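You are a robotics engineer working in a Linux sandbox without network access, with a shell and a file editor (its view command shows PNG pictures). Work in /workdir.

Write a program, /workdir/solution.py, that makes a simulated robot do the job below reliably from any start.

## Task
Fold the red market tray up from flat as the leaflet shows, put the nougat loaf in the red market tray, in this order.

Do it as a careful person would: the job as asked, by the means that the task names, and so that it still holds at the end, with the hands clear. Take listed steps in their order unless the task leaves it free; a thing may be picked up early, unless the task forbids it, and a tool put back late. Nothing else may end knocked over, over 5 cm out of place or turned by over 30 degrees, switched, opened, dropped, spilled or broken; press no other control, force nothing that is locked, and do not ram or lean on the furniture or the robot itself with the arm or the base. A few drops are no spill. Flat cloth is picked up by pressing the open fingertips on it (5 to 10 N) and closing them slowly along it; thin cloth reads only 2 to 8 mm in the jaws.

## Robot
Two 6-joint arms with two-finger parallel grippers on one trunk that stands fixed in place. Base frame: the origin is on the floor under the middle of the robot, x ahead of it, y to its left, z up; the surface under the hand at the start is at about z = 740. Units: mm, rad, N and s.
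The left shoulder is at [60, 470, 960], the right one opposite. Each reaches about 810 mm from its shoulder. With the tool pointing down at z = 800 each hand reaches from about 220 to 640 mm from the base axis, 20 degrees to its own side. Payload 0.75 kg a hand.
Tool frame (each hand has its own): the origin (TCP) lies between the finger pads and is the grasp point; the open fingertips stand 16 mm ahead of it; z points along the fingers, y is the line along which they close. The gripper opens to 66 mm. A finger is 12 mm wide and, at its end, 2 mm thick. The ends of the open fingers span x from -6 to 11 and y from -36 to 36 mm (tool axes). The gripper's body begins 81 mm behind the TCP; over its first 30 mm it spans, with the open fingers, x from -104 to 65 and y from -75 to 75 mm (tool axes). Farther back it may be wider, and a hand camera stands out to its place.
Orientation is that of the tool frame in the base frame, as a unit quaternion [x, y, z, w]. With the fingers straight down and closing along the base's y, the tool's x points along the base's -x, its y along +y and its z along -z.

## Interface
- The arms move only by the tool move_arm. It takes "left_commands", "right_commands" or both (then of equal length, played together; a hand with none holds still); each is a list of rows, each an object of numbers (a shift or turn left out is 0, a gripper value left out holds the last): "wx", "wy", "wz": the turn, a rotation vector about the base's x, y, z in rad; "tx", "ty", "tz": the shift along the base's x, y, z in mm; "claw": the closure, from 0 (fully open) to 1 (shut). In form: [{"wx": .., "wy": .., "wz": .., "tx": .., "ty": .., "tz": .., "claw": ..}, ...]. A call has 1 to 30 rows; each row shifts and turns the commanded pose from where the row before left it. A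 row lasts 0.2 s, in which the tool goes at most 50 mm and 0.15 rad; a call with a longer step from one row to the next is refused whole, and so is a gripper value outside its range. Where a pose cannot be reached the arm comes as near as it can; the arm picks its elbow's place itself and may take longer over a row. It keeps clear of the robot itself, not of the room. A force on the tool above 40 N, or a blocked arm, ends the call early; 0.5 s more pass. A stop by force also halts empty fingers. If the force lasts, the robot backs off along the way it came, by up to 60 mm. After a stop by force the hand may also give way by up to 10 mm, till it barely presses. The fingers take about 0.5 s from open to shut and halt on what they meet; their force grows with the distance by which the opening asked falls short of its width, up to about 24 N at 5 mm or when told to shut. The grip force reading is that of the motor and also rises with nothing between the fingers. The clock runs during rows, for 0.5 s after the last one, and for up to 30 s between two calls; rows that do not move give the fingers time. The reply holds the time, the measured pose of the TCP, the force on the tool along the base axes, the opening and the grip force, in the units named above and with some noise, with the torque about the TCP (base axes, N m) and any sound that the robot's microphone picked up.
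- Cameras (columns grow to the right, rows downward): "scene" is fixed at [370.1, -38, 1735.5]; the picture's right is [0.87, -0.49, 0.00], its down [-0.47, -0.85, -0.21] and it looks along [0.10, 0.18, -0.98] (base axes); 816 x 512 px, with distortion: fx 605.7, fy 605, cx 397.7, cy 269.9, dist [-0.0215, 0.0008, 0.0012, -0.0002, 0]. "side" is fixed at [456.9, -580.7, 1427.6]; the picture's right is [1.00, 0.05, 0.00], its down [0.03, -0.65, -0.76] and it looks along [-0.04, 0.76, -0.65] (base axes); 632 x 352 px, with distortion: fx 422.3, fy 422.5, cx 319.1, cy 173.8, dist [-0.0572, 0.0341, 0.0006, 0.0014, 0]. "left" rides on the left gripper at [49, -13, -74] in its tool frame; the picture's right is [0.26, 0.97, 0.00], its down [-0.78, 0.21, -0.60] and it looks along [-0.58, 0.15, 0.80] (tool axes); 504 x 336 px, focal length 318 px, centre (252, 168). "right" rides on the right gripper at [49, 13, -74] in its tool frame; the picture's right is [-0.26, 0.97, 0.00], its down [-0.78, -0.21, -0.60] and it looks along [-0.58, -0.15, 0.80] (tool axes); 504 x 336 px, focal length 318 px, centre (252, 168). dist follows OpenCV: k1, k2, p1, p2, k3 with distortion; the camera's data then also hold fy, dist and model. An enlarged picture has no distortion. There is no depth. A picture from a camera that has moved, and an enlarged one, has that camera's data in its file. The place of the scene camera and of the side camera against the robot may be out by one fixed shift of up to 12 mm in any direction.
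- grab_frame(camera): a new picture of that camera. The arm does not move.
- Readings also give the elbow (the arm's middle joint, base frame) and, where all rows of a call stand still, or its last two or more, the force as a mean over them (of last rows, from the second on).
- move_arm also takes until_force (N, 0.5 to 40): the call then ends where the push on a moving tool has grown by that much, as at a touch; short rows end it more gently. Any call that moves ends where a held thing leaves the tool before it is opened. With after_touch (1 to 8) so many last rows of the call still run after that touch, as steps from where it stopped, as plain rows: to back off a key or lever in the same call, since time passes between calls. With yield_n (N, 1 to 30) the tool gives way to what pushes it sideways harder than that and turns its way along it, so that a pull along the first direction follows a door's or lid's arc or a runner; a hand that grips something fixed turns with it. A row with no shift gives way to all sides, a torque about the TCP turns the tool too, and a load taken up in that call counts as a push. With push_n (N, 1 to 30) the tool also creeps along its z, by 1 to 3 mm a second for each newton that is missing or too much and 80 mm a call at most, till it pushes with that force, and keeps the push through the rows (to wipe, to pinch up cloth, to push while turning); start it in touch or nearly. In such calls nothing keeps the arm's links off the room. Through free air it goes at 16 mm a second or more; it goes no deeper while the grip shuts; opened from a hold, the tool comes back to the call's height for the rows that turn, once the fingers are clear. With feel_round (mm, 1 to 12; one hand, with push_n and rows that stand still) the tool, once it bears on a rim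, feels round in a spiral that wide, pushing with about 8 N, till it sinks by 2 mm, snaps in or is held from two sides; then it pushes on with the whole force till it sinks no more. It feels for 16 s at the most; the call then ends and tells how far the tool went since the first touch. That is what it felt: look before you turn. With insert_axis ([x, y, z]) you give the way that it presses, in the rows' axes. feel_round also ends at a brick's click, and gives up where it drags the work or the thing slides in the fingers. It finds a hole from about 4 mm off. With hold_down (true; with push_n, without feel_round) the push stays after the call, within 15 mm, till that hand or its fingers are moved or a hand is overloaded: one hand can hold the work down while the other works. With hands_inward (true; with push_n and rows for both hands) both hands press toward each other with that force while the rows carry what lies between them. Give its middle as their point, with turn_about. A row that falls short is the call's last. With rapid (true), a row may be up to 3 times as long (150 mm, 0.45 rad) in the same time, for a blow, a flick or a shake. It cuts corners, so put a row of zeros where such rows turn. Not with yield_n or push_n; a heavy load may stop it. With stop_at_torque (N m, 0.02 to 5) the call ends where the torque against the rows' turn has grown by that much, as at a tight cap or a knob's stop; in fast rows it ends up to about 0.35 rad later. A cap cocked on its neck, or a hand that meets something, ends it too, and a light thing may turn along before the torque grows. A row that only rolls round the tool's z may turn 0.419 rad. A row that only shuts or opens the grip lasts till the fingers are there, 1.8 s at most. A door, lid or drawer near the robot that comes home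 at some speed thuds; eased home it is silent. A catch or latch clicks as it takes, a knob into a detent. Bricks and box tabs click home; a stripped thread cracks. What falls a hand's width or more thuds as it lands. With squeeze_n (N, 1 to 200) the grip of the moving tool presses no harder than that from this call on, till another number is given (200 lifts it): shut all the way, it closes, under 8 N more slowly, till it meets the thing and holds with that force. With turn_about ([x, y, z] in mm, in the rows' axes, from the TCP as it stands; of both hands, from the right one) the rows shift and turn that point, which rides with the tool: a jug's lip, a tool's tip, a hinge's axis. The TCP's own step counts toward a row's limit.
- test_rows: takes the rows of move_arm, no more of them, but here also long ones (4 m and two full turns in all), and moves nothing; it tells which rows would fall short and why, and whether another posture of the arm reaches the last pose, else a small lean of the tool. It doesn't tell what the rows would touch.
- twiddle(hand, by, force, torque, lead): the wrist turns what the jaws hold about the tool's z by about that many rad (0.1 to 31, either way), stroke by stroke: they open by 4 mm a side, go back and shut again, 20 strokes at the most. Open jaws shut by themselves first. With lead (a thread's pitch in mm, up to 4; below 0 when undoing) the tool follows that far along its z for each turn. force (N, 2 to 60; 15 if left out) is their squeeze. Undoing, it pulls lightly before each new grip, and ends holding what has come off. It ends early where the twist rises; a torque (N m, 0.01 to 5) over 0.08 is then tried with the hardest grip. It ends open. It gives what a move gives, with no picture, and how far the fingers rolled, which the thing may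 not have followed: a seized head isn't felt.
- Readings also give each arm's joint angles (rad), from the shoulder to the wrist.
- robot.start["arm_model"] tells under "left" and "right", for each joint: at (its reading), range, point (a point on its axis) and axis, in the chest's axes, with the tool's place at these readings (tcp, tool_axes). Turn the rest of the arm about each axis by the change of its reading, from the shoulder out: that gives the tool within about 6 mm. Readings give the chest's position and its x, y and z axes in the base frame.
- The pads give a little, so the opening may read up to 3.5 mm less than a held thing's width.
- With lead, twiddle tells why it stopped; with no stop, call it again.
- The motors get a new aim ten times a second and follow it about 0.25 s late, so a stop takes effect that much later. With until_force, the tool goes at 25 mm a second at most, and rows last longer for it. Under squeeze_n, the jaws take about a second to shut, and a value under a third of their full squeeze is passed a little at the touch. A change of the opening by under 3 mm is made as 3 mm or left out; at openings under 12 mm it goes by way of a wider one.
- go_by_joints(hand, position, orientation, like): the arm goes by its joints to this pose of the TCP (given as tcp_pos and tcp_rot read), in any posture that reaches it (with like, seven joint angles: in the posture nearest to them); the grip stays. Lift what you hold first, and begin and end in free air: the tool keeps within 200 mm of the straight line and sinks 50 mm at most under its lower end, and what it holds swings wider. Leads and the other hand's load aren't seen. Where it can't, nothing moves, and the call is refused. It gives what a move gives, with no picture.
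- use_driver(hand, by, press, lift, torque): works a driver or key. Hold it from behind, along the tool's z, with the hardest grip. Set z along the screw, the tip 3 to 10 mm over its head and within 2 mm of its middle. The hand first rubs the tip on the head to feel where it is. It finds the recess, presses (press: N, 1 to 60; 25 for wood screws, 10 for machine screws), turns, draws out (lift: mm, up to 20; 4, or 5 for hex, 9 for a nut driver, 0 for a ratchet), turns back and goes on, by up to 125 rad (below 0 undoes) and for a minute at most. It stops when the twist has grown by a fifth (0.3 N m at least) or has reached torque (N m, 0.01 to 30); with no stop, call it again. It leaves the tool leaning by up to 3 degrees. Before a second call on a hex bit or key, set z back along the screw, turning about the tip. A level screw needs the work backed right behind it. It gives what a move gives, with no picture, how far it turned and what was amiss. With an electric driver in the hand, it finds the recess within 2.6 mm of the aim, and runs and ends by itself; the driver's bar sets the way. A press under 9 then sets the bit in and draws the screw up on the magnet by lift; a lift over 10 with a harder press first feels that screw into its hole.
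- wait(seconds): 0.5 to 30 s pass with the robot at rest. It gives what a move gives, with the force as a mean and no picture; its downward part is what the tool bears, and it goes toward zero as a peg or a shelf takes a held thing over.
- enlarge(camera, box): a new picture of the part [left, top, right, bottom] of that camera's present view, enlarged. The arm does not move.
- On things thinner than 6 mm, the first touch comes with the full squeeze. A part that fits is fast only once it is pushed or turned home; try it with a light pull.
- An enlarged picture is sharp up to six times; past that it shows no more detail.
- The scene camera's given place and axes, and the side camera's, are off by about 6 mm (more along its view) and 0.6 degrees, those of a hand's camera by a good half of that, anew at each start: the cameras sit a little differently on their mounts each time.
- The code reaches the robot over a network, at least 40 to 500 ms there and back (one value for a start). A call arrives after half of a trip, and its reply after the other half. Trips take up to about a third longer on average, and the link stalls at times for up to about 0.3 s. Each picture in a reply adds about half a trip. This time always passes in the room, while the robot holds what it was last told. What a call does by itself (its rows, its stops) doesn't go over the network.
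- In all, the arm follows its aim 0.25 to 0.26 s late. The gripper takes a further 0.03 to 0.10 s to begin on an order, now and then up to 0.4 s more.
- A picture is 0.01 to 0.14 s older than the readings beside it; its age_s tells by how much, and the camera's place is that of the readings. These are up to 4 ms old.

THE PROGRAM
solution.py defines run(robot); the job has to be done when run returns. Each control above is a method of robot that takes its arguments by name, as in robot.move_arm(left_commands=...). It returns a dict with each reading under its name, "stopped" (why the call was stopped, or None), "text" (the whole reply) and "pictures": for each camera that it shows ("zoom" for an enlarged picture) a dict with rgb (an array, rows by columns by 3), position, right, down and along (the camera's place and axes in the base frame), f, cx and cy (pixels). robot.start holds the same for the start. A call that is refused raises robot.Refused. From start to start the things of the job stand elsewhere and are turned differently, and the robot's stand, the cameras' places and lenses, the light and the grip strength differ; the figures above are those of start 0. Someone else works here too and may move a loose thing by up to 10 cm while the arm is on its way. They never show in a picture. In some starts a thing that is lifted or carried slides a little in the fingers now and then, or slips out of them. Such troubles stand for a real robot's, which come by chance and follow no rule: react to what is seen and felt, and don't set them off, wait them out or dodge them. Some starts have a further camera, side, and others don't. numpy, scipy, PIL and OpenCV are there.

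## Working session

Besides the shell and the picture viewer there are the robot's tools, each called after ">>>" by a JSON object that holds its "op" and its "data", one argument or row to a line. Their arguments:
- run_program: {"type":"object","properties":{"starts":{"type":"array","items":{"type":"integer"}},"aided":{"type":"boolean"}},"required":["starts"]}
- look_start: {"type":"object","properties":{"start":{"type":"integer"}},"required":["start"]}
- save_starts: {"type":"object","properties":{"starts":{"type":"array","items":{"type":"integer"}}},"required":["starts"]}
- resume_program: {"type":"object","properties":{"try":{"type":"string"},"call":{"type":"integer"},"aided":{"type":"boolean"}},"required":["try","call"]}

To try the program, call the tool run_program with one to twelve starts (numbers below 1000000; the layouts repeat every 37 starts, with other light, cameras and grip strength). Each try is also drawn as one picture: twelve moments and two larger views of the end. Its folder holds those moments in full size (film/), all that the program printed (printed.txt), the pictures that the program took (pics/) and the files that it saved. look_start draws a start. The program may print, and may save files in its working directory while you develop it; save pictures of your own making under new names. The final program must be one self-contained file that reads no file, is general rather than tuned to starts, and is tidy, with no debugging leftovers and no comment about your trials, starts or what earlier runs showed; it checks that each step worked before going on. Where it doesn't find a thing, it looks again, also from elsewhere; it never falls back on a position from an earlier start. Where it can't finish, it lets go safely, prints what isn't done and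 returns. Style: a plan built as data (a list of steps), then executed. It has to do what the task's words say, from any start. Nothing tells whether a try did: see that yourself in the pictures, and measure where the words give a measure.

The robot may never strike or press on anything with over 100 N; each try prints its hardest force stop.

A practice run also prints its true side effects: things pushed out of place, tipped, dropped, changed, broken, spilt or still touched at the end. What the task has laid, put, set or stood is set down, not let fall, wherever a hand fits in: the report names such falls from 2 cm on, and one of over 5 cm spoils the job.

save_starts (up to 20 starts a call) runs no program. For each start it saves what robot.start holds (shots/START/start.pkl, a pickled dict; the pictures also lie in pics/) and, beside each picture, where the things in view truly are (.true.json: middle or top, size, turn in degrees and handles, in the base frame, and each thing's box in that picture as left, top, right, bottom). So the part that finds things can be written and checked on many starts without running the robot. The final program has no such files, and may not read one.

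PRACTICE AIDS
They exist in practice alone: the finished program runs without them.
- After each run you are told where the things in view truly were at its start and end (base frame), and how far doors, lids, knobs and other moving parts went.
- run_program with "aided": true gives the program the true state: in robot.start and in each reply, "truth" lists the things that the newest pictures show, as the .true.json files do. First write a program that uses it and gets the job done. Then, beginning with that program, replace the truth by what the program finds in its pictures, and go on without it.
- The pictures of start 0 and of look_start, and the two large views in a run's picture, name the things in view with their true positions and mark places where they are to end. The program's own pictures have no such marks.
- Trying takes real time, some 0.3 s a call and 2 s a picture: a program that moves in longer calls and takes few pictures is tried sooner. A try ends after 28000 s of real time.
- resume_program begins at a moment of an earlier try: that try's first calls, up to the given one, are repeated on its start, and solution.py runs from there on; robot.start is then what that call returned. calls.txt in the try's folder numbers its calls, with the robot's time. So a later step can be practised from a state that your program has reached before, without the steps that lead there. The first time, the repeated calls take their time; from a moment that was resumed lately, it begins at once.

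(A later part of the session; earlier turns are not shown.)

```bash
cd /workdir && cat dev/S dev/G dev/C; dev/S 077
```

```text
#!/usr/bin/env python3
"""S RUN: one compact story per start"""
import sys,glob,re
for d in sorted(glob.glob('/workdir/runs/'+sys.argv[1]+'*/')):
    out=[]; L=open(d+'log.txt').read().split('\n')
    for l in L:
        if l.startswith('#### STEP'): out.append('\n  [%s]'%l.split()[2] if int(l.split()[2]) in(0,2,4,8) else '[%s]'%l.split()[2])
        elif l.startswith(' * to'): out.append('to(%s)'%','.join(re.findall(r'-?\d+',l)))
        elif l.startswith(' * '):
            w=l.split(); s=float(w[-1])
            if w[1] not in('hold','move_tray') or s>1: out.append(w[1].split('_')[0]+('!%.2f'%s if s>1 else ''))
        elif 'TEXT' in l:
            t=l.split(None,2)[2]
            if 'click' in t: out.append('C%d'%t.count('click'))
            elif 'left the tool' not in t: out.append('<%s %s>'%(l.split()[1],t[:int(sys.argv[2]) if len(sys.argv)>2 else 40]))
        elif l.startswith('   off'):
            bad=[x for x in re.findall(r'[ewo][+-]+\d+',l) if int(re.sub(r'\D','',x))>9]; p=[abs(float(x)) for x in re.findall(r'-?\d+\.\d*',l.split(']')[0])]
            if bad or max(p[:2])>5 or p[2]>2: out.append('{off %s %s}'%(p if max(p[:2])>5 or p[2]>2 else '',' '.join(bad)))
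        elif 'Traceback' in l or 'Error' in l or l.startswith('Failed'): out.append(l[:80])
        elif 'LEAFLET' in l: out.append(l[l.index('LEAFLET'):][:45])
        elif ' tilt' in l and '|' in l and int(re.search(r'tilt(\d+)',l).group(1))>19: out.append('TILT')
    print(d.split('/')[-2],' '.join(out))
#!/bin/bash
# G RUN [from] : terse log
cd /workdir; d=$(ls -d runs/${1}/ 2>/dev/null || ls -d runs/${1}*/ | tail -1); tail -n +${2:-1} $d/log.txt | grep -v "travel\|approach" | sed 's/<[a-z_]*//; s/  */ /g; s/ r\[[-01,]*\]//; s/till_home/P/; s/follow/f/' | cut -c1-${3:-120}
#!/bin/bash
# C RUN [pattern]: log without free travel lines
cd /workdir; d=$(ls -d runs/${1}/ 2>/dev/null || ls -d runs/${1}*/ | tail -1); echo $d; grep -vE '^   [0-9]+ (travel|approach<[a-z_]+ )[^|]*\| *$' $d/log.txt | grep -v "stops so far" | grep -E "${2:-.}" | cut -c1-${3:-170}
077_start10 
  [0] [1] slide 
  [2] pinch to(280,300,99) to(280,300,100,5) lift bend [3] pinch to(406,300,80) to(406,300,80) to(406,300,80) to(406,300,80) lift!1.08 bend to(420,195,100) to(420,195,100) to(420,195,100) to(420,195,100) bend!1.60 <238 left hand out of reach, approached as fa> <239 left hand out of reach, approached as fa> bend to(420,195,100) TILT to(420,195,100) to(420,195,100) to(420,195,100) bend!1.68 <300 left hand out of reach, approached as fa> <301 left hand out of reach, approached as fa> bend to(420,195,100) to(420,195,100) to(420,195,100) to(420,195,100) bend!1.51 <362 left hand out of reach, approached as fa> <363 left hand out of reach, approached as fa> <364 left hand out of reach, approached as fa> bend to(420,195,100) to(420,195,100) to(420,195,100) to(420,195,100) bend!1.24 Traceback (most recent call last):
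077_start12 
  [0] [1] slide 
  [2] pinch to(350,125,65,6) lift to(350,300,67,7) bend [3] pinch lift to(448,300,100) bend 
  [4] to(392,-50,90) {off  w++14} to(392,-50,90) {off  w++17} to(392,-50,90) {off  w++17} to(392,-50,90) {off  w++17} TILT TILT to(434,-15,80) TILT TILT Traceback (most recent call last):
077_start13 
  [0] [1] slide 
  [2] pinch pinch to(298,300,95,3) lift bend [3] pinch lift to(438,265,100) bend 
  [4] to(410,-50,90) {off  w++14} to(396,-50,90) {off  w++16} to(410,-50,90) {off  w++16} to(410,-50,90) {off  w++16} hold!1.22 TILT to(424,-15,80) to(424,-15,80) move!1.01 to(424,-15,80) move!1.03 to(424,-15,80) move!1.06 hold!1.98 <241 left hand out of reach, approached as fa> <242 left hand out of reach, approached as fa> <244 left hand out of reach, approached as fa> <245 left hand out of reach, approached as fa> to(424,-15,80) move!1.07 to(424,-15,80) move!1.09 to(424,-15,80) move!1.09 TILT TILT Traceback (most recent call last):
077_start15 
  [0] [1] slide 
  [2] pinch lift to(294,230,91,7) bend [3] to(476,300,90) pinch lift to(476,300,100) bend 
  [4] to(392,-50,90) tuck tuck [5] to(406,90,90) tuck tuck [6] crease roll C2 [7] to(392,-50,90) crease roll roll roll roll Traceback (most recent call last):
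077_start18 
  [0] [1] slide 
  [2] to(368,300,118,2) pinch lift to(298,300,85,9) bend [3] pinch to(466,230,80) TILT to(466,300,80) to(466,300,80) to(466,300,80) lift!1.25 bend to(452,300,100) bend 
  [4] to(396,-50,90) TILT TILT {off  w++16} to(396,-50,90) {off  w++16} to(396,-50,90) {off  w++16} to(396,-50,90) {off  w++16} hold!1.11 tuck!3.06 <268 right hand out of reach, approached as f> <269 right hand out of reach, approached as f> <271 right hand out of reach, approached as f> <272 right hand out of reach, approached as f> tuck!3.82 <275 right hand out of reach, approached as f> <277 right hand out of reach, approached as f> <278 right hand out of reach, approached as f> <279 right hand out of reach, approached as f> <280 right hand out of reach, approached as f> <283 right hand out of reach, approached as f> <284 right hand out of reach, approached as f> to(396,-50,90) TILT TILT {off  w++16} to(396,-50,90) {off  w++16} to(396,-50,90) {off  w++16} to(396,-50,90) {off  w++16} hold!1.17 TILT TILT to(424,-15,80) to(424,-15,80) to(424,-15,80) to(424,-15,80) hold!1.31 TILT TILT Traceback (most recent call last):
077_start19 
  [0] [1] slide 
  [2] to(326,300,87,1) pinch lift bend [3] to(466,300,90) TILT TILT to(466,300,90) to(466,300,90) to(466,300,90) pinch bend to(452,265,80) lift to(452,265,100) to(466,265,100) to(466,265,100) to(466,265,100) bend to(354,230,90) to(354,230,90) to(354,230,90) bend bend 
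  [4] to(396,-50,90) {off [6.0, 0.8, 1.8] w++11} to(382,-50,100) to(396,-50,100) to(410,-15,80) hold!1.01 TILT TILT to(424,-15,80) to(424,-15,80) to(424,-15,80) to(424,-15,80) hold!1.48 <367 left hand out of reach, approached as fa> tuck!3.11 <375 right hand out of reach, approached as f> <376 right hand out of reach, approached as f> <378 right hand out of reach, approached as f> tuck!3.47 <384 right hand out of reach, approached as f> <385 right hand out of reach, approached as f> <387 right hand out of reach, approached as f> <388 right hand out of reach, approached as f> to(396,-50,90) TILT TILT {off  w++17} to(396,-50,90) {off  w++17} to(396,-50,90) {off  w++17} to(396,-50,90) move!1.02 TILT TILT {off [2.7, 10.1, 1.4] w++16 w-+13} hold!1.50 <433 left hand out of reach, approached as fa> Traceback (most recent call last):
077_start20 
  [0] [1] slide slide 
  [2] pinch to(280,265,75,7) lift bend [3] to(392,195,90) to(378,195,90) pinch bend pinch to(420,300,80) to(420,300,80) to(420,300,80) to(420,300,80) lift!1.27 bend to(420,230,90) to(420,230,90) to(420,230,90) to(420,230,90) bend!1.61 <278 left hand out of reach, approached as fa> <279 left hand out of reach, approached as fa> <280 left hand out of reach, approached as fa> bend to(420,230,90) TILT to(420,230,90) to(420,230,90) to(420,230,90) bend!1.35 {off  e+++11} to(322,195,90) {off  w++16 e+++11} to(322,195,90) {off  w++18 e+++11} to(322,195,90) {off  w++18 e+++11} to(322,195,90) {off  w++18 e+++11} bend {off  w++19 e+++11} 
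  [4] to(406,-50,90) {off  w++20 e+++11} to(406,-50,90) {off  w++20 e+++11} to(406,-50,90) {off  w++20 e+++11} to(406,-50,90) {off  w++20 e+++11} TILT TILT {off  e+++11} to(392,20,90) {off  e+++11} to(392,20,90) {off  e+++11} to(392,20,90) {off  e+++11} to(392,20,90) {off  e+++11} hold!1.35 TILT TILT {off  e+++11} to(392,20,90) {off  e+++11} to(392,20,90) {off  e+++10} to(392,20,90) {off  e+++10} to(392,20,90) {off  e+++10} hold!1.54 <512 left hand out of reach, approached as fa> TILT {off  e+++10} Traceback (most recent call last):
077_start28 
  [0] [1] slide 
  [2] to(342,90,170,6) pinch to(342,300,172) lift bend {off  e--+11} [3] to(468,300,90) {off  e--+10} pinch {off  e--+10} lift bend 
  [4] to(398,-50,90) {off  w++14} to(398,-50,90) {off  w++16} to(398,-50,90) {off  w++15} to(398,-50,90) {off  w++15} tuck!3.35 <205 right hand out of reach, approached as f> <206 right hand out of reach, approached as f> <208 right hand out of reach, approached as f> tuck!3.87 <213 right hand out of reach, approached as f> <214 right hand out of reach, approached as f> <216 right hand out of reach, approached as f> <217 right hand out of reach, approached as f> to(398,-50,90) TILT TILT {off  w++16} to(398,-50,90) {off [15.3, 0.9, 4.4] w++16} to(398,-50,90) <245 left hand out of reach, approached as fa> <246 stopped in row 3 (left hand): the force > to(398,-50,90) hold!1.04 <264 right hand out of reach, approached as f> tuck!1.04 tuck!2.11 <280 right hand out of reach, approached as f> <281 right hand out of reach, approached as f> <283 right hand out of reach, approached as f> to(398,-15,80) tuck [5] to(398,90,90) tuck tuck [6] crease roll C2 [7] to(384,-50,90) crease roll roll roll roll C2 
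  [8] [9] [10] [11] slide
077_start3 
  [0] [1] slide 
  [2] to(430,300,130) pinch lift to(402,300,98) bend [3] pinch to(472,300,80) lift to(472,300,100) bend {off  e+++13} 
  [4] to(402,-50,90) TILT TILT {off  w++17 e+++13} to(402,-50,90) {off  w++17 e+++13} to(402,-50,90) {off  w++17 e+++13} to(402,-50,90) {off  w++17 e+++13} hold!1.22 TILT TILT {off  e+++13} to(430,-15,80) {off  e+++13} TILT TILT {off  e+++13} {off  e+++13} Traceback (most recent call last):
077_start31 
  [0] [1] slide 
  [2] pinch to(280,300,91,1) lift bend [3] to(364,300,90) to(364,300,90) to(364,300,90) to(364,300,90) pinch!1.02 to(322,265,90) to(322,300,90) to(322,300,90) to(322,300,90) bend!1.37 to(378,300,100) to(378,300,100) to(378,300,100) to(378,300,100) lift!1.02 to(322,230,90) to(322,230,90) to(322,230,90) to(322,230,90) bend!1.04 to(420,125,100) move!1.05 TILT {off  w-+16} to(420,125,100) move!1.18 {off  w-+14} to(420,125,100) move!1.26 {off  w-+11} to(420,125,100) move!1.33 bend!1.32 {off  e-++12} to(322,195,90) {off  e-++12} to(322,195,90) {off  e-++12} to(322,195,90) {off  e-++11} to(322,195,90) {off  e-++11} bend {off  e-++11} to(392,160,100) {off  e-++11} to(392,160,100) {off  e-++10} to(392,160,100) {off  e-++10} to(392,160,100) {off  e-++10} bend!1.31 <444 left hand out of reach, approached as fa> 
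  [4] to(392,-50,90) TILT TILT {off  w++17} to(392,-50,90) {off  w++17} to(392,-50,90) move!1.04 {off  w++17} to(392,-50,90) move!1.07 {off  w++17} hold!2.06 <485 left hand out of reach, approached as fa> <486 left hand out of reach, approached as fa> <487 left hand out of reach, approached as fa> to(406,-15,90) move!1.09 to(420,-15,90) move!1.41 to(392,-15,90) move!1.34 to(392,-50,90) move!1.31 hold!1.87 <535 left hand out of reach, approached as fa> <536 left hand out of reach, approached as fa> to(392,-15,80) move!1.01 to(406,-50,80) move!1.04 to(406,-50,80) move!1.07 to(406,-50,80) move!1.09 hold!2.06 <576 left hand out of reach, approached as fa> <577 left hand out of reach, approached as fa> <578 left hand out of reach, approached as fa> Traceback (most recent call last):
077_start6 
  [0] [1] slide 
  [2] to(350,195,127) pinch to(336,230,134,2) lift to(280,265,101) bend [3] to(406,230,90) to(406,230,90) to(406,230,90) to(406,230,90) pinch!1.27 bend to(434,265,80) to(434,265,80) to(434,265,80) to(434,265,80) lift!1.90 <237 left hand out of reach, approached as fa> <238 left hand out of reach, approached as fa> <240 left hand out of reach, approached as fa> bend pinch to(448,300,80) lift to(420,230,100) to(420,300,100) to(420,300,100) to(420,300,100) bend!1.17 {off  e+++14} to(350,230,90) TILT TILT {off  w++16 e+++14} to(350,230,90) {off  w++16 e+++14} to(350,230,90) {off  w++17 e+++14} to(350,230,90) {off  w++17 e+++14} bend {off  w++17 e+++14} 
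  [4] to(392,-50,90) {off  w++18 e+++14} to(392,-50,90) {off  w++18 e+++14} to(392,-50,90) {off  w++18 e+++14} to(392,-50,90) {off  w++18 e+++14} watch!1.07 {off  e+++13} tuck!3.61 <427 right hand out of reach, approached as f> <428 right hand out of reach, approached as f> <430 right hand out of reach, approached as f> watch!1.04 <431 right hand out of reach, approached as f> {off  e+++13} tuck!3.58 <435 right hand out of reach, approached as f> <436 right hand out of reach, approached as f> <437 right hand out of reach, approached as f> <439 right hand out of reach, approached as f> watch!1.03 <440 right hand out of reach, approached as f> {off  e+++13} {off  e+++13} to(406,-50,90) TILT TILT {off [6.2, 15.0, 3.6] w++17 e+++13} to(406,-50,90) <460 left hand out of reach, approached as fa> {off  e+++14} to(406,-50,90) {off  e+++13} to(406,-50,90) {off  e+++13} {off  e+++13} tuck!1.58 <495 right hand out of reach, approached as f> {off  e+++13} tuck!2.10 <504 right hand out of reach, approached as f> <505 right hand out of reach, approached as f> <507 right hand out of reach, approached as f> {off  e+++13} {off  e+++13} to(420,-50,80) {off  e+++13} {off  e+++13} tuck {off  e+++12} {off  e+++12} [5] to(406,55,90) {off  e+++12} {off  e+++12} tuck tuck [6] crease roll C2 [7] to(392,-50,90) crease crease crease crease Traceback (most recent call last):
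077_start8 
  [0] [1] slide 
  [2] pinch to(444,300,57,2) lift bend [3] pinch to(402,265,100) to(402,265,100) to(402,265,100) to(402,265,100) lift!1.42 <154 left hand out of reach, approached as fa> to(402,265,100) to(402,265,100) to(402,265,100) to(402,265,100) bend!1.25 to(402,265,90) to(402,265,90) to(402,265,90) to(402,265,90) bend 
  [4] to(402,-50,90) <251 stopped in row 4 (left hand): the force > {off  w++11} to(402,-50,90) {off [6.8, 3.9, 1.7] w++16} to(402,-50,90) {off [16.5, 4.5, 4.9] w++17} to(402,-50,90) tuck tuck [5] to(402,90,90) tuck tuck [6] crease roll C2 [7] to(402,-15,90) crease roll C2 
  [8] [9] [10] [11] slide slide
```

```bash
cd /workdir && grep -n "STEP 4" runs/077_start12/log.txt; sed -n '/STEP 4/,$p' runs/077_start12/log.txt | cut -c1-200 | head -70
```

```text
149:#### STEP 4 turn in the right ears
#### STEP 4 turn in the right ears
 * to [392. -50.  90.]
 * move_tray left option 10 strain 0.68
   164 travel<approach  l e[0,0,-1] r[0,0,0] F[0,0,3] w30.0 | 
   165 approach<slide  l e[0,0,0] r[0,0,0] F[0,-2,3] w30.0 | 
   166 approach<slide  l e[1,0,-1] r[0,0,0] F[1,2,3] w30.0 | @443,297/102 w+=63
   167 shut<slide  l e[-1,-1,-1] r[0,0,0] F[1,3,2] w0.0 | 
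   168 release<slide  l e[-1,-1,1] r[0,0,0] F[0,1,-4] w30.0 | 
   169 travel<watch  l e[1,0,-2] r[0,0,0] F[-1,-1,-3] w66.1 | 
LOOK 171 @442,297/103 w+=77 e++=14 w-=77 e+-=10
   off [0.8 0.4 0.1] w++14
 * to [392. -50.  90.]
 * move_tray left option 10 strain 0.68
   172 travel<approach  l e[-1,-2,1] r[0,0,0] F[0,-1,2] w30.0 | 
   173 approach<slide  l e[0,1,1] r[0,0,0] F[0,-2,1] w30.0 | 
   174 approach<slide  l e[1,0,-1] r[0,0,0] F[2,2,1] w30.0 | @438,297/103 w+=60
   175 shut<slide  l e[-1,-1,-1] r[0,0,0] F[0,1,2] w0.0 | 
   176 release<slide  l e[-1,0,-2] r[0,0,0] F[0,1,-4] w30.0 | 
   177 travel<watch  l e[4,1,1] r[0,0,0] F[-1,-1,-4] w66.1 | 
LOOK 179 @439,297/104 w+=77 e++=14 w-=77 e+-=10
   off [ 1.3 -0.1  0.1] w++17
 * to [392. -50.  90.]
 * move_tray left option 10 strain 0.68
   180 travel<approach  l e[-3,0,-1] r[0,0,0] F[-1,0,2] w30.0 | 
   181 approach<slide  l e[-1,-2,1] r[0,0,0] F[-1,-1,2] w30.0 | 
   182 approach<slide  l e[0,1,0] r[0,0,0] F[1,2,2] w30.0 | @436,297/104
   183 shut<slide  l e[-1,0,1] r[0,0,0] F[1,3,2] w0.0 | 
   184 release<slide  l e[1,0,-1] r[0,0,0] F[1,1,-4] w30.0 | @434,297/104
   185 travel<watch  l e[-1,-1,1] r[0,0,0] F[0,1,-4] w66.1 | 
LOOK 187 @434,297/105 w+=77 e++=14 w-=77 e+-=10
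   off [-0.1 -0.2  0.7] w++17
 * to [392. -50.  90.]
 * move_tray left option 10 strain 0.68
   188 travel<approach  l e[2,-1,-3] r[0,0,0] F[-1,-1,3] w30.0 | 
   189 approach<slide  l e[2,1,1] r[0,0,0] F[0,-1,2] w30.0 | 
   190 approach<slide  l e[0,1,-1] r[0,0,0] F[3,4,2] w30.0 | @429,296/106
   191 shut<slide  l e[-1,1,-2] r[0,0,0] F[2,1,2] w0.0 | 
   192 release<slide  l e[-2,0,1] r[0,0,0] F[-1,0,-4] w30.0 | 
   193 travel<watch  l e[-2,0,2] r[0,0,0] F[-1,0,-4] w66.1 | 
LOOK 195 @428,296/106 w+=77 e++=14 e-+=-2 w-=77 e+-=10
   off [0.7 0.  0.9] w++17
 * hold left option 1 strain 0.99
   197 travel<approach  l e[-1,0,1] r[0,0,0] F[0,-5,-2] w30.0 | 
   198 approach<hold  l e[0,1,-1] r[0,0,0] F[1,-2,2] w30.0 | 
   199 approach<hold  l e[1,0,-1] r[0,0,0] F[1,3,2] w30.0 | @445,284/105 tilt39
   200 shut<hold  l e[1,0,-1] r[0,0,0] F[1,3,2] w0.0 | @453,284/104 w+=59 tilt28
   201 release<hold  l e[-2,-1,2] r[0,0,0] F[-1,-3,-3] w30.0 | @434,292/108
   203 travel<watch  l e[0,0,0] r[0,0,0] F[0,-2,-4] w66.1 | 
LOOK 205 @432,294/109 w+=62 e++=14 w-=77 e+-=10 t+=2
   off [-1.1  1.8  0.4] 
 * to [434. -15.  80.]
 * move_tray left option 0 strain 0.73
   207 travel<approach  l e[0,-2,-2] r[0,0,0] F[0,1,3] w30.0 | 
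   208 approach<slide  l e[2,1,1] r[0,0,0] F[-1,-1,2] w30.0 | 
   209 approach<slide  l e[1,3,0] r[0,0,0] F[3,2,3] w30.0 | 
   210 shut<slide  l e[0,1,0] r[0,0,0] F[3,2,8] w1.1 | w+=61
   211 slide<move_tray  l e[1,1,2] r[0,0,0] F[8,1,0] w1.1 | @434,-16/79
   212 release<slide  l e[-1,2,-2] r[0,0,0] F[-8,0,-3] w30.0 | 
   213 travel<watch  l e[0,0,0] r[0,0,0] F[-3,-6,-1] w66.1 | 
LOOK 215 @433,-17/80 w+=63 e++=14 e-+=-2 w-=77 e+-=10 t+=2
   off [-0.7  0.4  0.5] 
 * hold left option 0 strain 0.63
   217 travel<approach  l e[-1,1,-1] r[0,0,0] F[3,4,1] w30.0 | 
   218 approach<hold  l e[-1,1,0] r[0,0,0] F[-1,-1,2] w30.0 | 
   219 approach<hold  l e[2,-1,-1] r[0,0,0] F[4,5,3] w30.0 | @440,-34/76 tilt42
   220 shut<hold  l e[0,-3,0] r[0,0,0] F[3,5,1] w0.0 | @449,-37/75 tilt28
   221 release<hold  l e[-1,-3,-1] r[0,0,0] F[-4,-5,-3] w30.0 | @430,-20/81
   223 travel<watch  l e[1,-2,-1] r[0,0,0] F[-3,-6,-2] w66.1 | 
LOOK 225 @429,-20/82 w+=61 e++=14 w-=77 e+-=10 t+=2
   off [-0.3 -0.2  0.2] 
```

```bash
cd /workdir && sed -n '/STEP 7/,$p' runs/077_start15/log.txt | grep -v "travel<\|approach<" | sed 's/  */ /g' | cut -c1-150 | head -130
```

```text
#### STEP 7 close the right end
 * to [392. -50. 90.]
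 * move_tray left option 4 strain 0.58
 330 shut<slide l e[-1,-2,1] r[0,0,0] F[3,2,3] w0.9 | 
 331 slide<move_tray l e[2,-2,0] r[0,0,0] F[6,5,3] w0.9 | @394,-48/90 tilt1
 332 release<slide l e[0,-1,0] r[0,-1,0] F[-7,-5,-4] w30.0 | 
LOOK 335 @396,-49/90 w+=92 e++=88 e-+=81 w-=89 e+-=88 e--=88 o+=91 t+=69 i+=94
 off [ 0.5 -0.6 0.6] e--+4 t+-20
 * hold left option 0 strain 0.61
 340 shut<hold l e[0,1,0] r[0,0,0] F[5,3,3] w0.9 | @395,-50/90
 341 hold<close_end l e[1,0,0] r[-1,0,0] F[2,1,11] w0.9 | 
LOOK 344 @396,-49/90 w+=92 e++=88 e-+=81 w-=88 e+-=88 e--=88 o+=89 t+=68 i+=94
 off [-0.3 1. 0.1] e--+4 t+-20
 * crease_end right option 0 strain 0.60
 345 reach_under<crease_end l e[1,1,-2] r[0,0,0] F[-2,-2,-3] w0.9 | tilt1
 349 reach_under<crease_end l e[2,0,0] r[0,0,0] F[2,1,12] w0.9 | o-=6 t-=3 i-=2
 350 follow<crease_end r e[-3,0,1] r[0,0,0] F[1,0,-5] w32.1 | e-+=87 o-=40 t-=8 i-=7
 351 follow<crease_end r e[-2,-1,2] r[0,0,0] F[-3,2,2] w16.2 | o-=44 t-=6 i-=5
 352 follow<crease_end r e[-3,0,0] r[0,0,0] F[-4,4,1] w16.2 | t-=2 i-=1
 353 shut<crease_end r e[0,2,1] r[0,0,0] F[2,-1,-1] w1.2 | o-=47 t-=-0
 354 crease_end<close_end r e[-1,-1,1] r[0,0,0] F[4,-5,1] w1.2 | e-+=84 o-=7 t-=64
 355 crease_end<close_end r e[-1,-1,1] r[0,0,0] F[3,-4,-4] w22.2 | o-=15 t-=40
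 356 crease_end<close_end r e[1,0,1] r[0,0,0] F[3,-5,-4] w22.2 | t-=38
 357 crease_end<close_end r e[-1,0,-1] r[0,0,0] F[-2,5,2] w22.2 | o-=22 t-=47
 358 crease_end<close_end r e[-4,-2,1] r[0,0,0] F[-6,5,1] w22.5 | e-+=86 o-=28 t-=63 i-=4
 359 crease_end<close_end r e[-11,-6,2] r[0,0,0] F[-10,5,4] w23.1 | @396,-48/91 o-=22 t-=81
 360 crease_end<close_end r e[-11,-9,4] r[0,1,0] F[-10,6,6] w21.9 | e-+=91 w-=89 e--=105 o-=18 t-=120 i-=1
 361 crease_end<close_end r e[-12,-9,4] r[0,1,0] F[-14,7,8] w22.5 | e-+=97 e--=115 o-=13 t-=130
 TEXT 363 stopped in row 4 (right hand): the held thing left the tool; the commanded pose is now the measured one
 363 crease_end<close_end r e[0,0,0] r[0,0,0] F[2,-2,1] w21.3 | e-+=87 e--=84 o-=21 t-=80
LOOK 366 @397,-47/91 w+=92 e++=88 e-+=81 w-=90 e+-=88 e--=88 o+=89 t+=67 i+=95 o-=21 t-=75
 off [-0.9 0. -0.1] e-+-6 e--+4 t+-21
## saved roll366 call 366 real 1117 sim 1014
 * roll_end right option 0 strain 0.48
 370 follow<roll_end r e[-1,0,-2] r[0,0,0] F[1,-1,-4] w66.0 | o-=39
 371 follow<roll_end r e[-3,0,-3] r[0,0,0] F[-1,0,-5] w66.0 | e-+=88 e--=87 o-=56
 372 follow<roll_end r e[-3,-1,-4] r[0,0,0] F[-2,0,-5] w66.0 | o-=58
 373 roll_end<roll_end l e[2,-4,0] r[0,-1,0] F[-3,-3,3] w0.9 | @399,-48/90 o-=60
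 374 follow<roll_end r e[-4,-3,-1] r[0,0,0] F[-4,3,-1] w66.0 | o-=65
 375 follow<roll_end r e[-4,-5,-1] r[0,0,-1] F[1,-5,-3] w66.0 | o-=68
 376 follow<roll_end r e[-4,-5,-2] r[0,0,0] F[1,-6,-5] w66.0 | o-=69
 377 follow<roll_end r e[-4,-4,-2] r[0,0,0] F[-2,0,-3] w66.0 | e--=89 o-=81
 378 follow<roll_end r e[-4,-3,-2] r[0,0,0] F[-5,4,4] w66.0 | o-=90
 379 follow<roll_end r e[-3,-3,-1] r[0,0,0] F[-1,-1,1] w42.0 | @402,-45/92 o-=88
 380 follow<roll_end r e[-2,-1,-2] r[0,0,0] F[0,0,-3] w39.0 | t-=94
 381 follow<roll_end r e[-1,-3,-1] r[0,0,0] F[-3,4,2] w35.4 | e-+=90 o-=90 t-=103 i-=8
 382 follow<roll_end r e[0,-4,1] r[0,0,0] F[-4,3,2] w26.4 | i-=28
 383 follow<roll_end r e[1,-1,1] r[0,0,0] F[-4,3,2] w23.7 | i-=42
 384 follow<roll_end r e[3,-2,4] r[-1,0,1] F[-1,2,10] w17.1 | i-=55
 385 follow<roll_end r e[4,-2,7] r[-1,-1,1] F[1,0,10] w17.1 | 
 386 follow<roll_end r e[6,-3,8] r[-1,-1,1] F[0,1,12] w17.1 | 
 387 stroke<roll_end r e[7,0,4] r[0,0,0] F[7,-3,2] w16.2 | i-=59
 388 stroke<roll_end r e[7,0,4] r[-1,0,1] F[4,-1,0] w15.9 | t-=101 i-=60
 389 stroke<roll_end r e[8,0,4] r[-1,-1,1] F[1,2,19] w18.6 | 
 390 stroke<roll_end r e[1,0,-1] r[0,0,1] F[1,0,2] w45.6 | i-=55
 391 release<stroke r e[0,1,-3] r[0,0,1] F[0,0,-4] w45.6 | @399,-48/90 e-+=88 o-=63 t-=79 i-=34
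LOOK 394 @398,-46/91 w+=91 e++=88 e-+=90 w-=90 e+-=88 e--=90 o+=90 t+=66 i+=95 o-=50 t-=45 i-=63
 off [-0.5 1.2 0.7] e--+3 t+-21 t--30 i-+30
 395 release<let_go l e[-6,-7,14] r[-1,1,1] F[-5,-3,-2] w25.8 | 
LOOK 399 @398,-49/91 w+=92 e++=88 e-+=90 w-=90 e+-=88 e--=90 o+=91 t+=66 i+=95 o-=48 t-=47 i-=63
 off [-0.3 -0.8 0.4] e--+4 t+-22 o--4 t--29 i-+29
 * hold left option 0 strain 0.61
 404 shut<hold l e[0,-3,0] r[0,0,0] F[3,3,3] w0.9 | @401,-49/91
 405 hold<close_end l e[0,-3,-1] r[-1,0,0] F[2,4,6] w0.9 | 
LOOK 408 @400,-46/91 w+=91 e++=88 e-+=90 w-=90 e+-=88 e--=90 o+=92 t+=65 i+=95 o-=48 t-=47 i-=62
 off [-1. 2.5 0.3] e--+4 o++3 t+-22 i++3 o--4 t--29 i-+29
## saved roll408 call 408 real 1198 sim 1099
 * roll_end right option 0 strain 0.47
 412 follow<roll_end r e[0,-1,-1] r[0,0,0] F[-1,1,-4] w66.0 | 
 413 follow<roll_end r e[0,-1,-1] r[0,0,0] F[0,0,-4] w66.0 | o-=63
 414 roll_end<roll_end l e[0,-4,-1] r[0,0,-1] F[-5,-3,9] w0.9 | 
 415 follow<roll_end r e[-3,0,-2] r[0,0,0] F[-3,3,3] w66.0 | o-=69
 416 follow<roll_end r e[-3,-1,-2] r[0,0,0] F[-2,1,-3] w66.0 | e--=88 o-=72
 417 follow<roll_end r e[-2,-1,-1] r[0,0,0] F[-1,0,-3] w66.0 | o-=84
 418 follow<roll_end r e[-4,-2,-1] r[0,0,0] F[-3,4,2] w66.0 | o-=90
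 419 follow<roll_end r e[-3,-2,0] r[0,0,0] F[-1,-2,3] w42.0 | @403,-46/92
 420 follow<roll_end r e[-3,-2,-2] r[0,0,0] F[-1,0,-2] w39.3 | 
 421 follow<roll_end r e[-3,-2,-1] r[0,0,0] F[-4,5,1] w34.2 | t-=83
 422 follow<roll_end r e[-2,-2,0] r[0,0,0] F[-5,5,1] w28.5 | t-=95 i-=37
 423 follow<roll_end r e[0,-2,1] r[0,0,0] F[-6,5,1] w23.7 | t-=102 i-=45
 424 follow<roll_end r e[1,-3,6] r[0,0,1] F[0,0,11] w15.9 | @404,-44/93 i-=58
 425 follow<roll_end r e[3,-4,9] r[0,0,1] F[-1,1,12] w16.2 | 
 426 follow<roll_end r e[4,-6,9] r[-1,-1,1] F[3,-1,14] w16.8 | 
 427 stroke<roll_end r e[7,-1,4] r[0,-1,0] F[7,-5,-2] w15.9 | i-=62
 428 stroke<roll_end r e[6,0,4] r[0,-1,0] F[6,-3,-3] w15.6 | 
 429 stroke<roll_end r e[8,0,5] r[0,-1,1] F[6,-3,19] w18.3 | 
 430 stroke<roll_end r e[2,0,-1] r[0,0,1] F[3,-2,1] w45.3 | i-=54
 431 release<stroke r e[1,-2,-2] r[0,0,1] F[0,1,-4] w45.3 | @403,-46/91 o-=57 t-=77 i-=35
LOOK 434 @402,-43/91 w+=89 e++=88 e-+=90 w-=90 e+-=88 e--=90 o+=94 t+=65 i+=95 o-=47 t-=49 i-=60
 off [-0.5 2.9 0.7] e--+3 o++4 t+-23 i++3 o--5 t--27 i-+25
 435 release<let_go l e[1,-3,-3] r[0,0,0] F[-5,-4,-3] w25.8 | 
LOOK 439 @402,-46/91 w+=93 e++=89 e-+=90 w-=89 e+-=89 e--=90 o+=92 t+=64 i+=95 o-=47 t-=49 i-=58
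 off [0. 0. 0.5] e--+3 t+-23 i++3 o--5 t--27 i-+24
 * hold left option 0 strain 0.61
 444 shut<hold l e[1,-1,0] r[0,0,0] F[4,3,3] w0.9 | 
 445 hold<close_end l e[0,-1,-1] r[-1,0,-1] F[4,2,6] w0.9 | 
LOOK 448 @402,-44/91 w+=93 e++=89 e-+=90 w-=89 e+-=89 e--=90 o+=93 t+=64 i+=95 o-=47 t-=50 i-=59
 off [-2.1 2.9 0.5] e--+3 o++4 t+-24 i++3 o--4 t--26 i-+24
## saved roll448 call 448 real 1282 sim 1179
 * roll_end right option 0 strain 0.46
 452 follow<roll_end r e[-2,0,-2] r[0,0,0] F[0,0,-3] w66.0 | 
 453 follow<roll_end r e[-3,0,-3] r[0,0,0] F[-1,0,-5] w66.0 | o-=60
 454 roll_end<roll_end l e[0,-2,-1] r[-1,0,0] F[-5,-5,8] w0.9 | tilt2
 455 follow<roll_end r e[-3,1,-2] r[0,0,0] F[-1,-1,-4] w66.0 | o-=68 tilt2
 456 follow<roll_end r e[-1,1,-1] r[0,0,0] F[-1,-1,-4] w66.0 | e--=88 o-=74 tilt2
 457 follow<roll_end r e[-4,1,-2] r[0,0,0] F[-3,2,1] w66.0 | o-=80 tilt2
 458 follow<roll_end r e[-5,0,-1] r[0,0,0] F[-5,4,4] w66.0 | e-+=90 e--=90 o-=90 tilt1
 459 follow<roll_end r e[-4,-2,0] r[0,0,-1] F[-1,-2,3] w42.0 | @406,-43/93 t-=76
 460 follow<roll_end r e[-3,0,0] r[0,0,0] F[-2,-1,-3] w39.3 | 
 461 follow<roll_end r e[-2,-1,0] r[0,0,0] F[-5,5,2] w34.2 | t-=81
 462 follow<roll_end r e[-2,-2,0] r[0,0,0] F[-6,4,0] w27.9 | o-=89 t-=96 i-=39
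 463 follow<roll_end r e[-1,0,0] r[0,0,0] F[-6,5,3] w20.7 | o-=90 t-=103 i-=50
 464 follow<roll_end r e[0,-1,1] r[0,0,1] F[1,-1,3] w18.0 | t-=99 i-=63
 465 stroke<roll_end r e[6,2,2] r[0,0,0] F[8,-6,-2] w15.9 | t-=97 i-=66
 466 stroke<roll_end r e[6,2,2] r[0,0,0] F[6,-4,-3] w15.9 | 
 467 stroke<roll_end r e[7,2,4] r[0,-1,1] F[4,-2,17] w17.4 | 
 468 stroke<roll_end r e[1,3,-1] r[0,0,1] F[2,-1,1] w45.6 | o-=89 t-=100 i-=54
 469 release<stroke r e[0,1,-4] r[0,0,1] F[0,-1,-3] w45.6 | @405,-44/91 e-+=88 e--=88 o-=64 t-=77 i-=36
LOOK 472 @404,-39/92 w+=90 e++=89 e-+=90 w-=91 e+-=89 e--=90 o+=94 t+=63 i+=95 o-=47 t-=49 i-=63
 off [-0.6 4.9 0.9] e--+3 o++5 t+-24 i++4 o--5 t--27 i-+27
 473 release<let_go l e[0,1,-1] r[0,0,0] F[-5,-4,-3] w25.8 | @403,-46/91
LOOK 477 @402,-45/91 w+=93 e++=89 e-+=90 w-=89 e+-=89 e--=90 o+=92 t+=63 i+=95 o-=47 t-=49 i-=62
 off [-1.1 0.7 0.6] e--+3 t+-25 i++4 o--5 t--27 i-+26
 * hold left option 0 strain 0.61
 482 shut<hold l e[2,-1,-1] r[0,0,0] F[4,3,2] w0.9 | 
 483 hold<close_end l e[2,-2,-2] r[-1,0,-1] F[3,2,7] w0.9 | 
LOOK 486 @403,-42/91 w+=93 e++=89 e-+=90 w-=90 e+-=89 e--=90 o+=93 t+=62 i+=95 o-=47 t-=49 i-=62
 off [-1. 3.6 0.4] e--+3 o++4 t+-25 i++4 o--5 t--27 i-+26
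## saved roll486 call 486 real 1368 sim 1259
 * roll_end right option 0 strain 0.46
```

```bash
cd /workdir && f(){ echo "=== $1 $2"; sed -n "/STEP $2/,/STEP $(( $2 + 1 ))/p" runs/$1/log.txt | grep -E "follow<roll|stroke|pump|TEXT|saved roll" | sed 's/  */ /g; s/<[a-z_]*//; s/ r\[[-01,]*\]//' | cut -c1-110 | awk '/saved roll/{n=0} {n++} n==1||n>8' ; }; f 077_start8 7; f 077_start15 6; f 077_start28 7 | tail -42; diff dev/src_072/d_plans.py src/d_plans.py
```

```text
=== 077_start8 7
## saved roll477 call 477 real 1323 sim 1319
 489 follow r e[-1,-2,1] F[0,-2,2] w42.0 | @411,-10/92 t-=66
 490 follow r e[-1,-1,1] F[-1,2,2] w42.0 | t-=73
 491 follow r e[-1,1,0] F[-3,3,2] w39.2 | t-=92 i-=5
 492 follow r e[-1,-1,2] F[-5,5,4] w34.2 | o-=83 t-=89 i-=23
 493 follow r e[1,0,3] F[-5,5,2] w28.8 | o-=89 t-=102 i-=26
 494 follow r e[2,1,3] F[-5,5,2] w21.2 | i-=48
 495 follow r e[3,2,3] F[0,1,4] w18.0 | i-=61
 496 stroke r e[6,3,1] F[9,-7,-2] w14.6 | t-=94 i-=71
 TEXT 497 stopped in row 1 (right hand): the held thing left the tool; the commanded pose is now the measured 
 497 stroke r e[0,0,0] F[0,-1,1] w6.0 | t-=74 i-=107
 TEXT 498 heard: click, click
 498 stroke r e[2,1,3] F[-2,5,10] w6.0 | t-=88 i-=92
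 499 stroke r e[2,-4,4] F[-3,3,0] w14.0 | 
 500 release r e[2,-5,6] F[0,0,-3] w20.0 | 
=== 077_start15 6
## saved roll288 call 288 real 942 sim 848
 300 follow l e[4,-4,-2] F[2,3,2] w65.7 | e+-=94 o+=90 t+=57
 301 follow l e[2,-4,0] F[0,-1,3] w42.9 | @409,87/87 e+-=97 t+=67
 302 follow l e[1,-2,-1] F[0,0,3] w42.9 | e+-=94 o+=88 t+=69 i+=6
 303 follow l e[0,-2,2] F[1,2,-1] w39.0 | e++=90 e+-=100 o+=91 t+=65 i+=25
 304 follow l e[-1,-2,3] F[2,3,4] w39.0 | i+=30
 305 follow l e[-2,-3,1] F[2,5,2] w34.2 | e+-=96 t+=53 i+=66
 306 follow l e[-1,-2,0] F[2,4,2] w28.5 | e+-=89 o+=88 t+=52 i+=88
 307 follow l e[-2,-2,2] F[5,6,5] w21.9 | t+=50 i+=101
 TEXT 308 stopped in row 1 (left hand): the held thing left the tool; the commanded pose is now the measured o
 308 follow l e[0,0,0] F[-1,-1,4] w16.8 | w-=78 i+=112
 309 follow l e[-2,-1,4] F[-1,-2,1] w16.8 | 
 TEXT 310 stopped in row 2 (left hand): the held thing left the tool; the commanded pose is now the measured o
 310 stroke l e[0,0,0] F[-2,-1,0] w13.8 | t+=53
 311 stroke l e[-2,-1,3] F[-3,-2,0] w6.3 | @411,87/88 w-=80 o+=90 t+=60 i+=120
 312 stroke l e[-2,-1,3] F[-2,-1,8] w6.0 | t+=67 i+=113
 313 stroke l e[-1,0,3] F[0,2,0] w14.1 | w-=82 t+=70 i+=105
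 314 stroke l e[-1,1,3] F[0,1,-5] w14.1 | @408,89/89 i+=100
 315 stroke l e[0,-1,5] F[-1,-2,0] w5.7 | t+=72 i+=108
 TEXT 316 heard: click, click
 316 stroke l e[0,0,1] F[-3,0,13] w5.7 | w-=86 t+=88 i+=92
 317 stroke l e[0,0,1] F[0,0,0] w13.8 | 
 318 release l e[-3,-5,6] F[0,0,-4] w19.8 | 
 545 follow r e[-1,0,1] F[-5,5,2] w28.9 | o-=88 t-=96 i-=40
 546 follow r e[0,-1,2] F[-4,4,1] w21.1 | t-=101 i-=51
 547 follow r e[2,-2,6] F[2,0,12] w17.2 | o-=90 t-=104 i-=56
 548 follow r e[4,-3,8] F[2,-1,14] w17.2 | 
 549 follow r e[6,-4,10] F[2,1,14] w17.4 | 
 550 stroke r e[7,-1,4] F[9,-5,-1] w15.3 | t-=98 i-=66
 551 stroke r e[6,-1,4] F[6,-2,-2] w15.3 | 
 552 stroke r e[7,-1,8] F[3,1,21] w16.9 | 
 553 stroke r e[0,0,0] F[0,0,2] w45.0 | t-=101 i-=57
 554 release r e[-2,-1,-1] F[0,0,-3] w45.0 | @390,-44/91 e-+=88 e--=88 o-=59 t-=78 i-=35
## saved roll571 call 571 real 1488 sim 1375
 583 follow r e[-4,-3,-3] F[1,-3,0] w42.1 | o-=87
 584 follow r e[-3,0,-2] F[-3,2,-3] w39.3 | o-=90
 585 follow r e[-2,0,-3] F[-1,-1,-3] w39.3 | 
 586 follow r e[-2,-1,-1] F[-4,4,1] w34.3 | t-=80
 587 follow r e[-1,0,0] F[-5,3,2] w28.6 | o-=88 t-=92 i-=42
 588 follow r e[-1,-1,-1] F[-5,5,2] w23.9 | o-=90 t-=101 i-=49
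 589 follow r e[1,-3,3] F[0,-1,12] w17.4 | t-=103 i-=56
 590 follow r e[2,-4,5] F[0,0,10] w17.2 | 
 591 follow r e[4,-6,7] F[2,-3,14] w17.4 | 
 592 stroke r e[5,0,4] F[3,-1,-2] w15.3 | t-=97 i-=67
 593 stroke r e[5,0,4] F[3,0,-4] w15.3 | 
 594 stroke r e[6,-1,6] F[3,0,19] w17.4 | 
 595 stroke r e[1,1,-1] F[1,-1,9] w45.2 | t-=100 i-=54
 596 release r e[-2,-2,-5] F[1,0,-4] w45.5 | @393,-43/90 w-=90 e--=88 o-=68 t-=77 i-=36
## saved roll613 call 613 real 1569 sim 1456
 625 follow r e[-5,-5,-1] F[-1,-2,2] w42.1 | @397,-39/91
 626 follow r e[-5,-1,-2] F[-2,1,-1] w39.3 | 
 627 follow r e[-3,1,-3] F[-1,0,-4] w39.3 | 
 628 follow r e[-2,1,-2] F[-1,-1,-4] w39.5 | 
 629 follow r e[-2,0,0] F[-4,5,2] w34.6 | o-=87 t-=79
 630 follow r e[-1,0,2] F[-4,5,2] w27.8 | t-=92 i-=42
 631 follow r e[0,0,1] F[-4,5,2] w23.4 | t-=100 i-=50
 632 follow r e[2,-1,7] F[2,-2,5] w15.1 | o-=89 t-=93 i-=70
 633 follow r e[4,-1,4] F[3,-3,5] w17.9 | t-=101 i-=61
 TEXT 634 heard: click, click
 TEXT 634 stopped in row 2 (right hand): the held thing left the tool; the commanded pose is now the measured 
 634 stroke r e[0,0,0] F[-2,2,0] w14.3 | t-=89 i-=90
 635 stroke r e[2,-1,2] F[0,0,1] w6.0 | t-=91
 636 stroke r e[2,-1,5] F[0,1,12] w6.0 | 
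 637 stroke r e[2,-1,3] F[-1,1,1] w13.8 | 
 638 release r e[5,-3,6] F[-1,1,-4] w20.0 | 
122c122
<     outer, top, inner = ((name, end) for name in ("outer", "top", "inner"))
---
>     outer, top, inner = flap(end)
142c142
<         for angle, out, slope in ((69, 26, 45), (95, 26, 55), (115, 28, 68), (135, 33, 82), (148, 40, 90), (155, 47, 90)):
---
>         for angle, out, slope in ((69, 26, 45), (95, 26, 55), (115, 28, 68), (135, 30, 82), (150, 33, 90), (163, 36, 90)):
146c146
<         shut = tray.crease(outer) @ shift(0, 2, 4) @ flip
---
>         shut = tray.crease(outer) @ shift(0, 2, 3) @ flip
184,186c184,189
<     """Jaws on a long wall that stands up."""
<     return [inverse(tray.pose) @ on_panel(tray.crease(wall), tray[wall], 22, pitch, flip)
<             for wall in WALLS if tray[wall] > 60 for pitch in (0, 22, -22) for flip in FLIPS]
---
>     """Jaws on a long wall that stands up: as it leans, or bending it inwards as far as its ears allow."""
>     def angles(side):
>         return tray["wall", side], 98 if max(tray["ear", 1, side], tray["ear", -1, side]) < 45 else 88
> 
>     return [inverse(tray.pose) @ on_panel(tray.crease(wall), angle, 22, pitch, flip)
>             for wall in WALLS if tray[wall] > 60 for angle in angles(wall[1]) for pitch in (0, 22, -22) for flip in FLIPS]
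```

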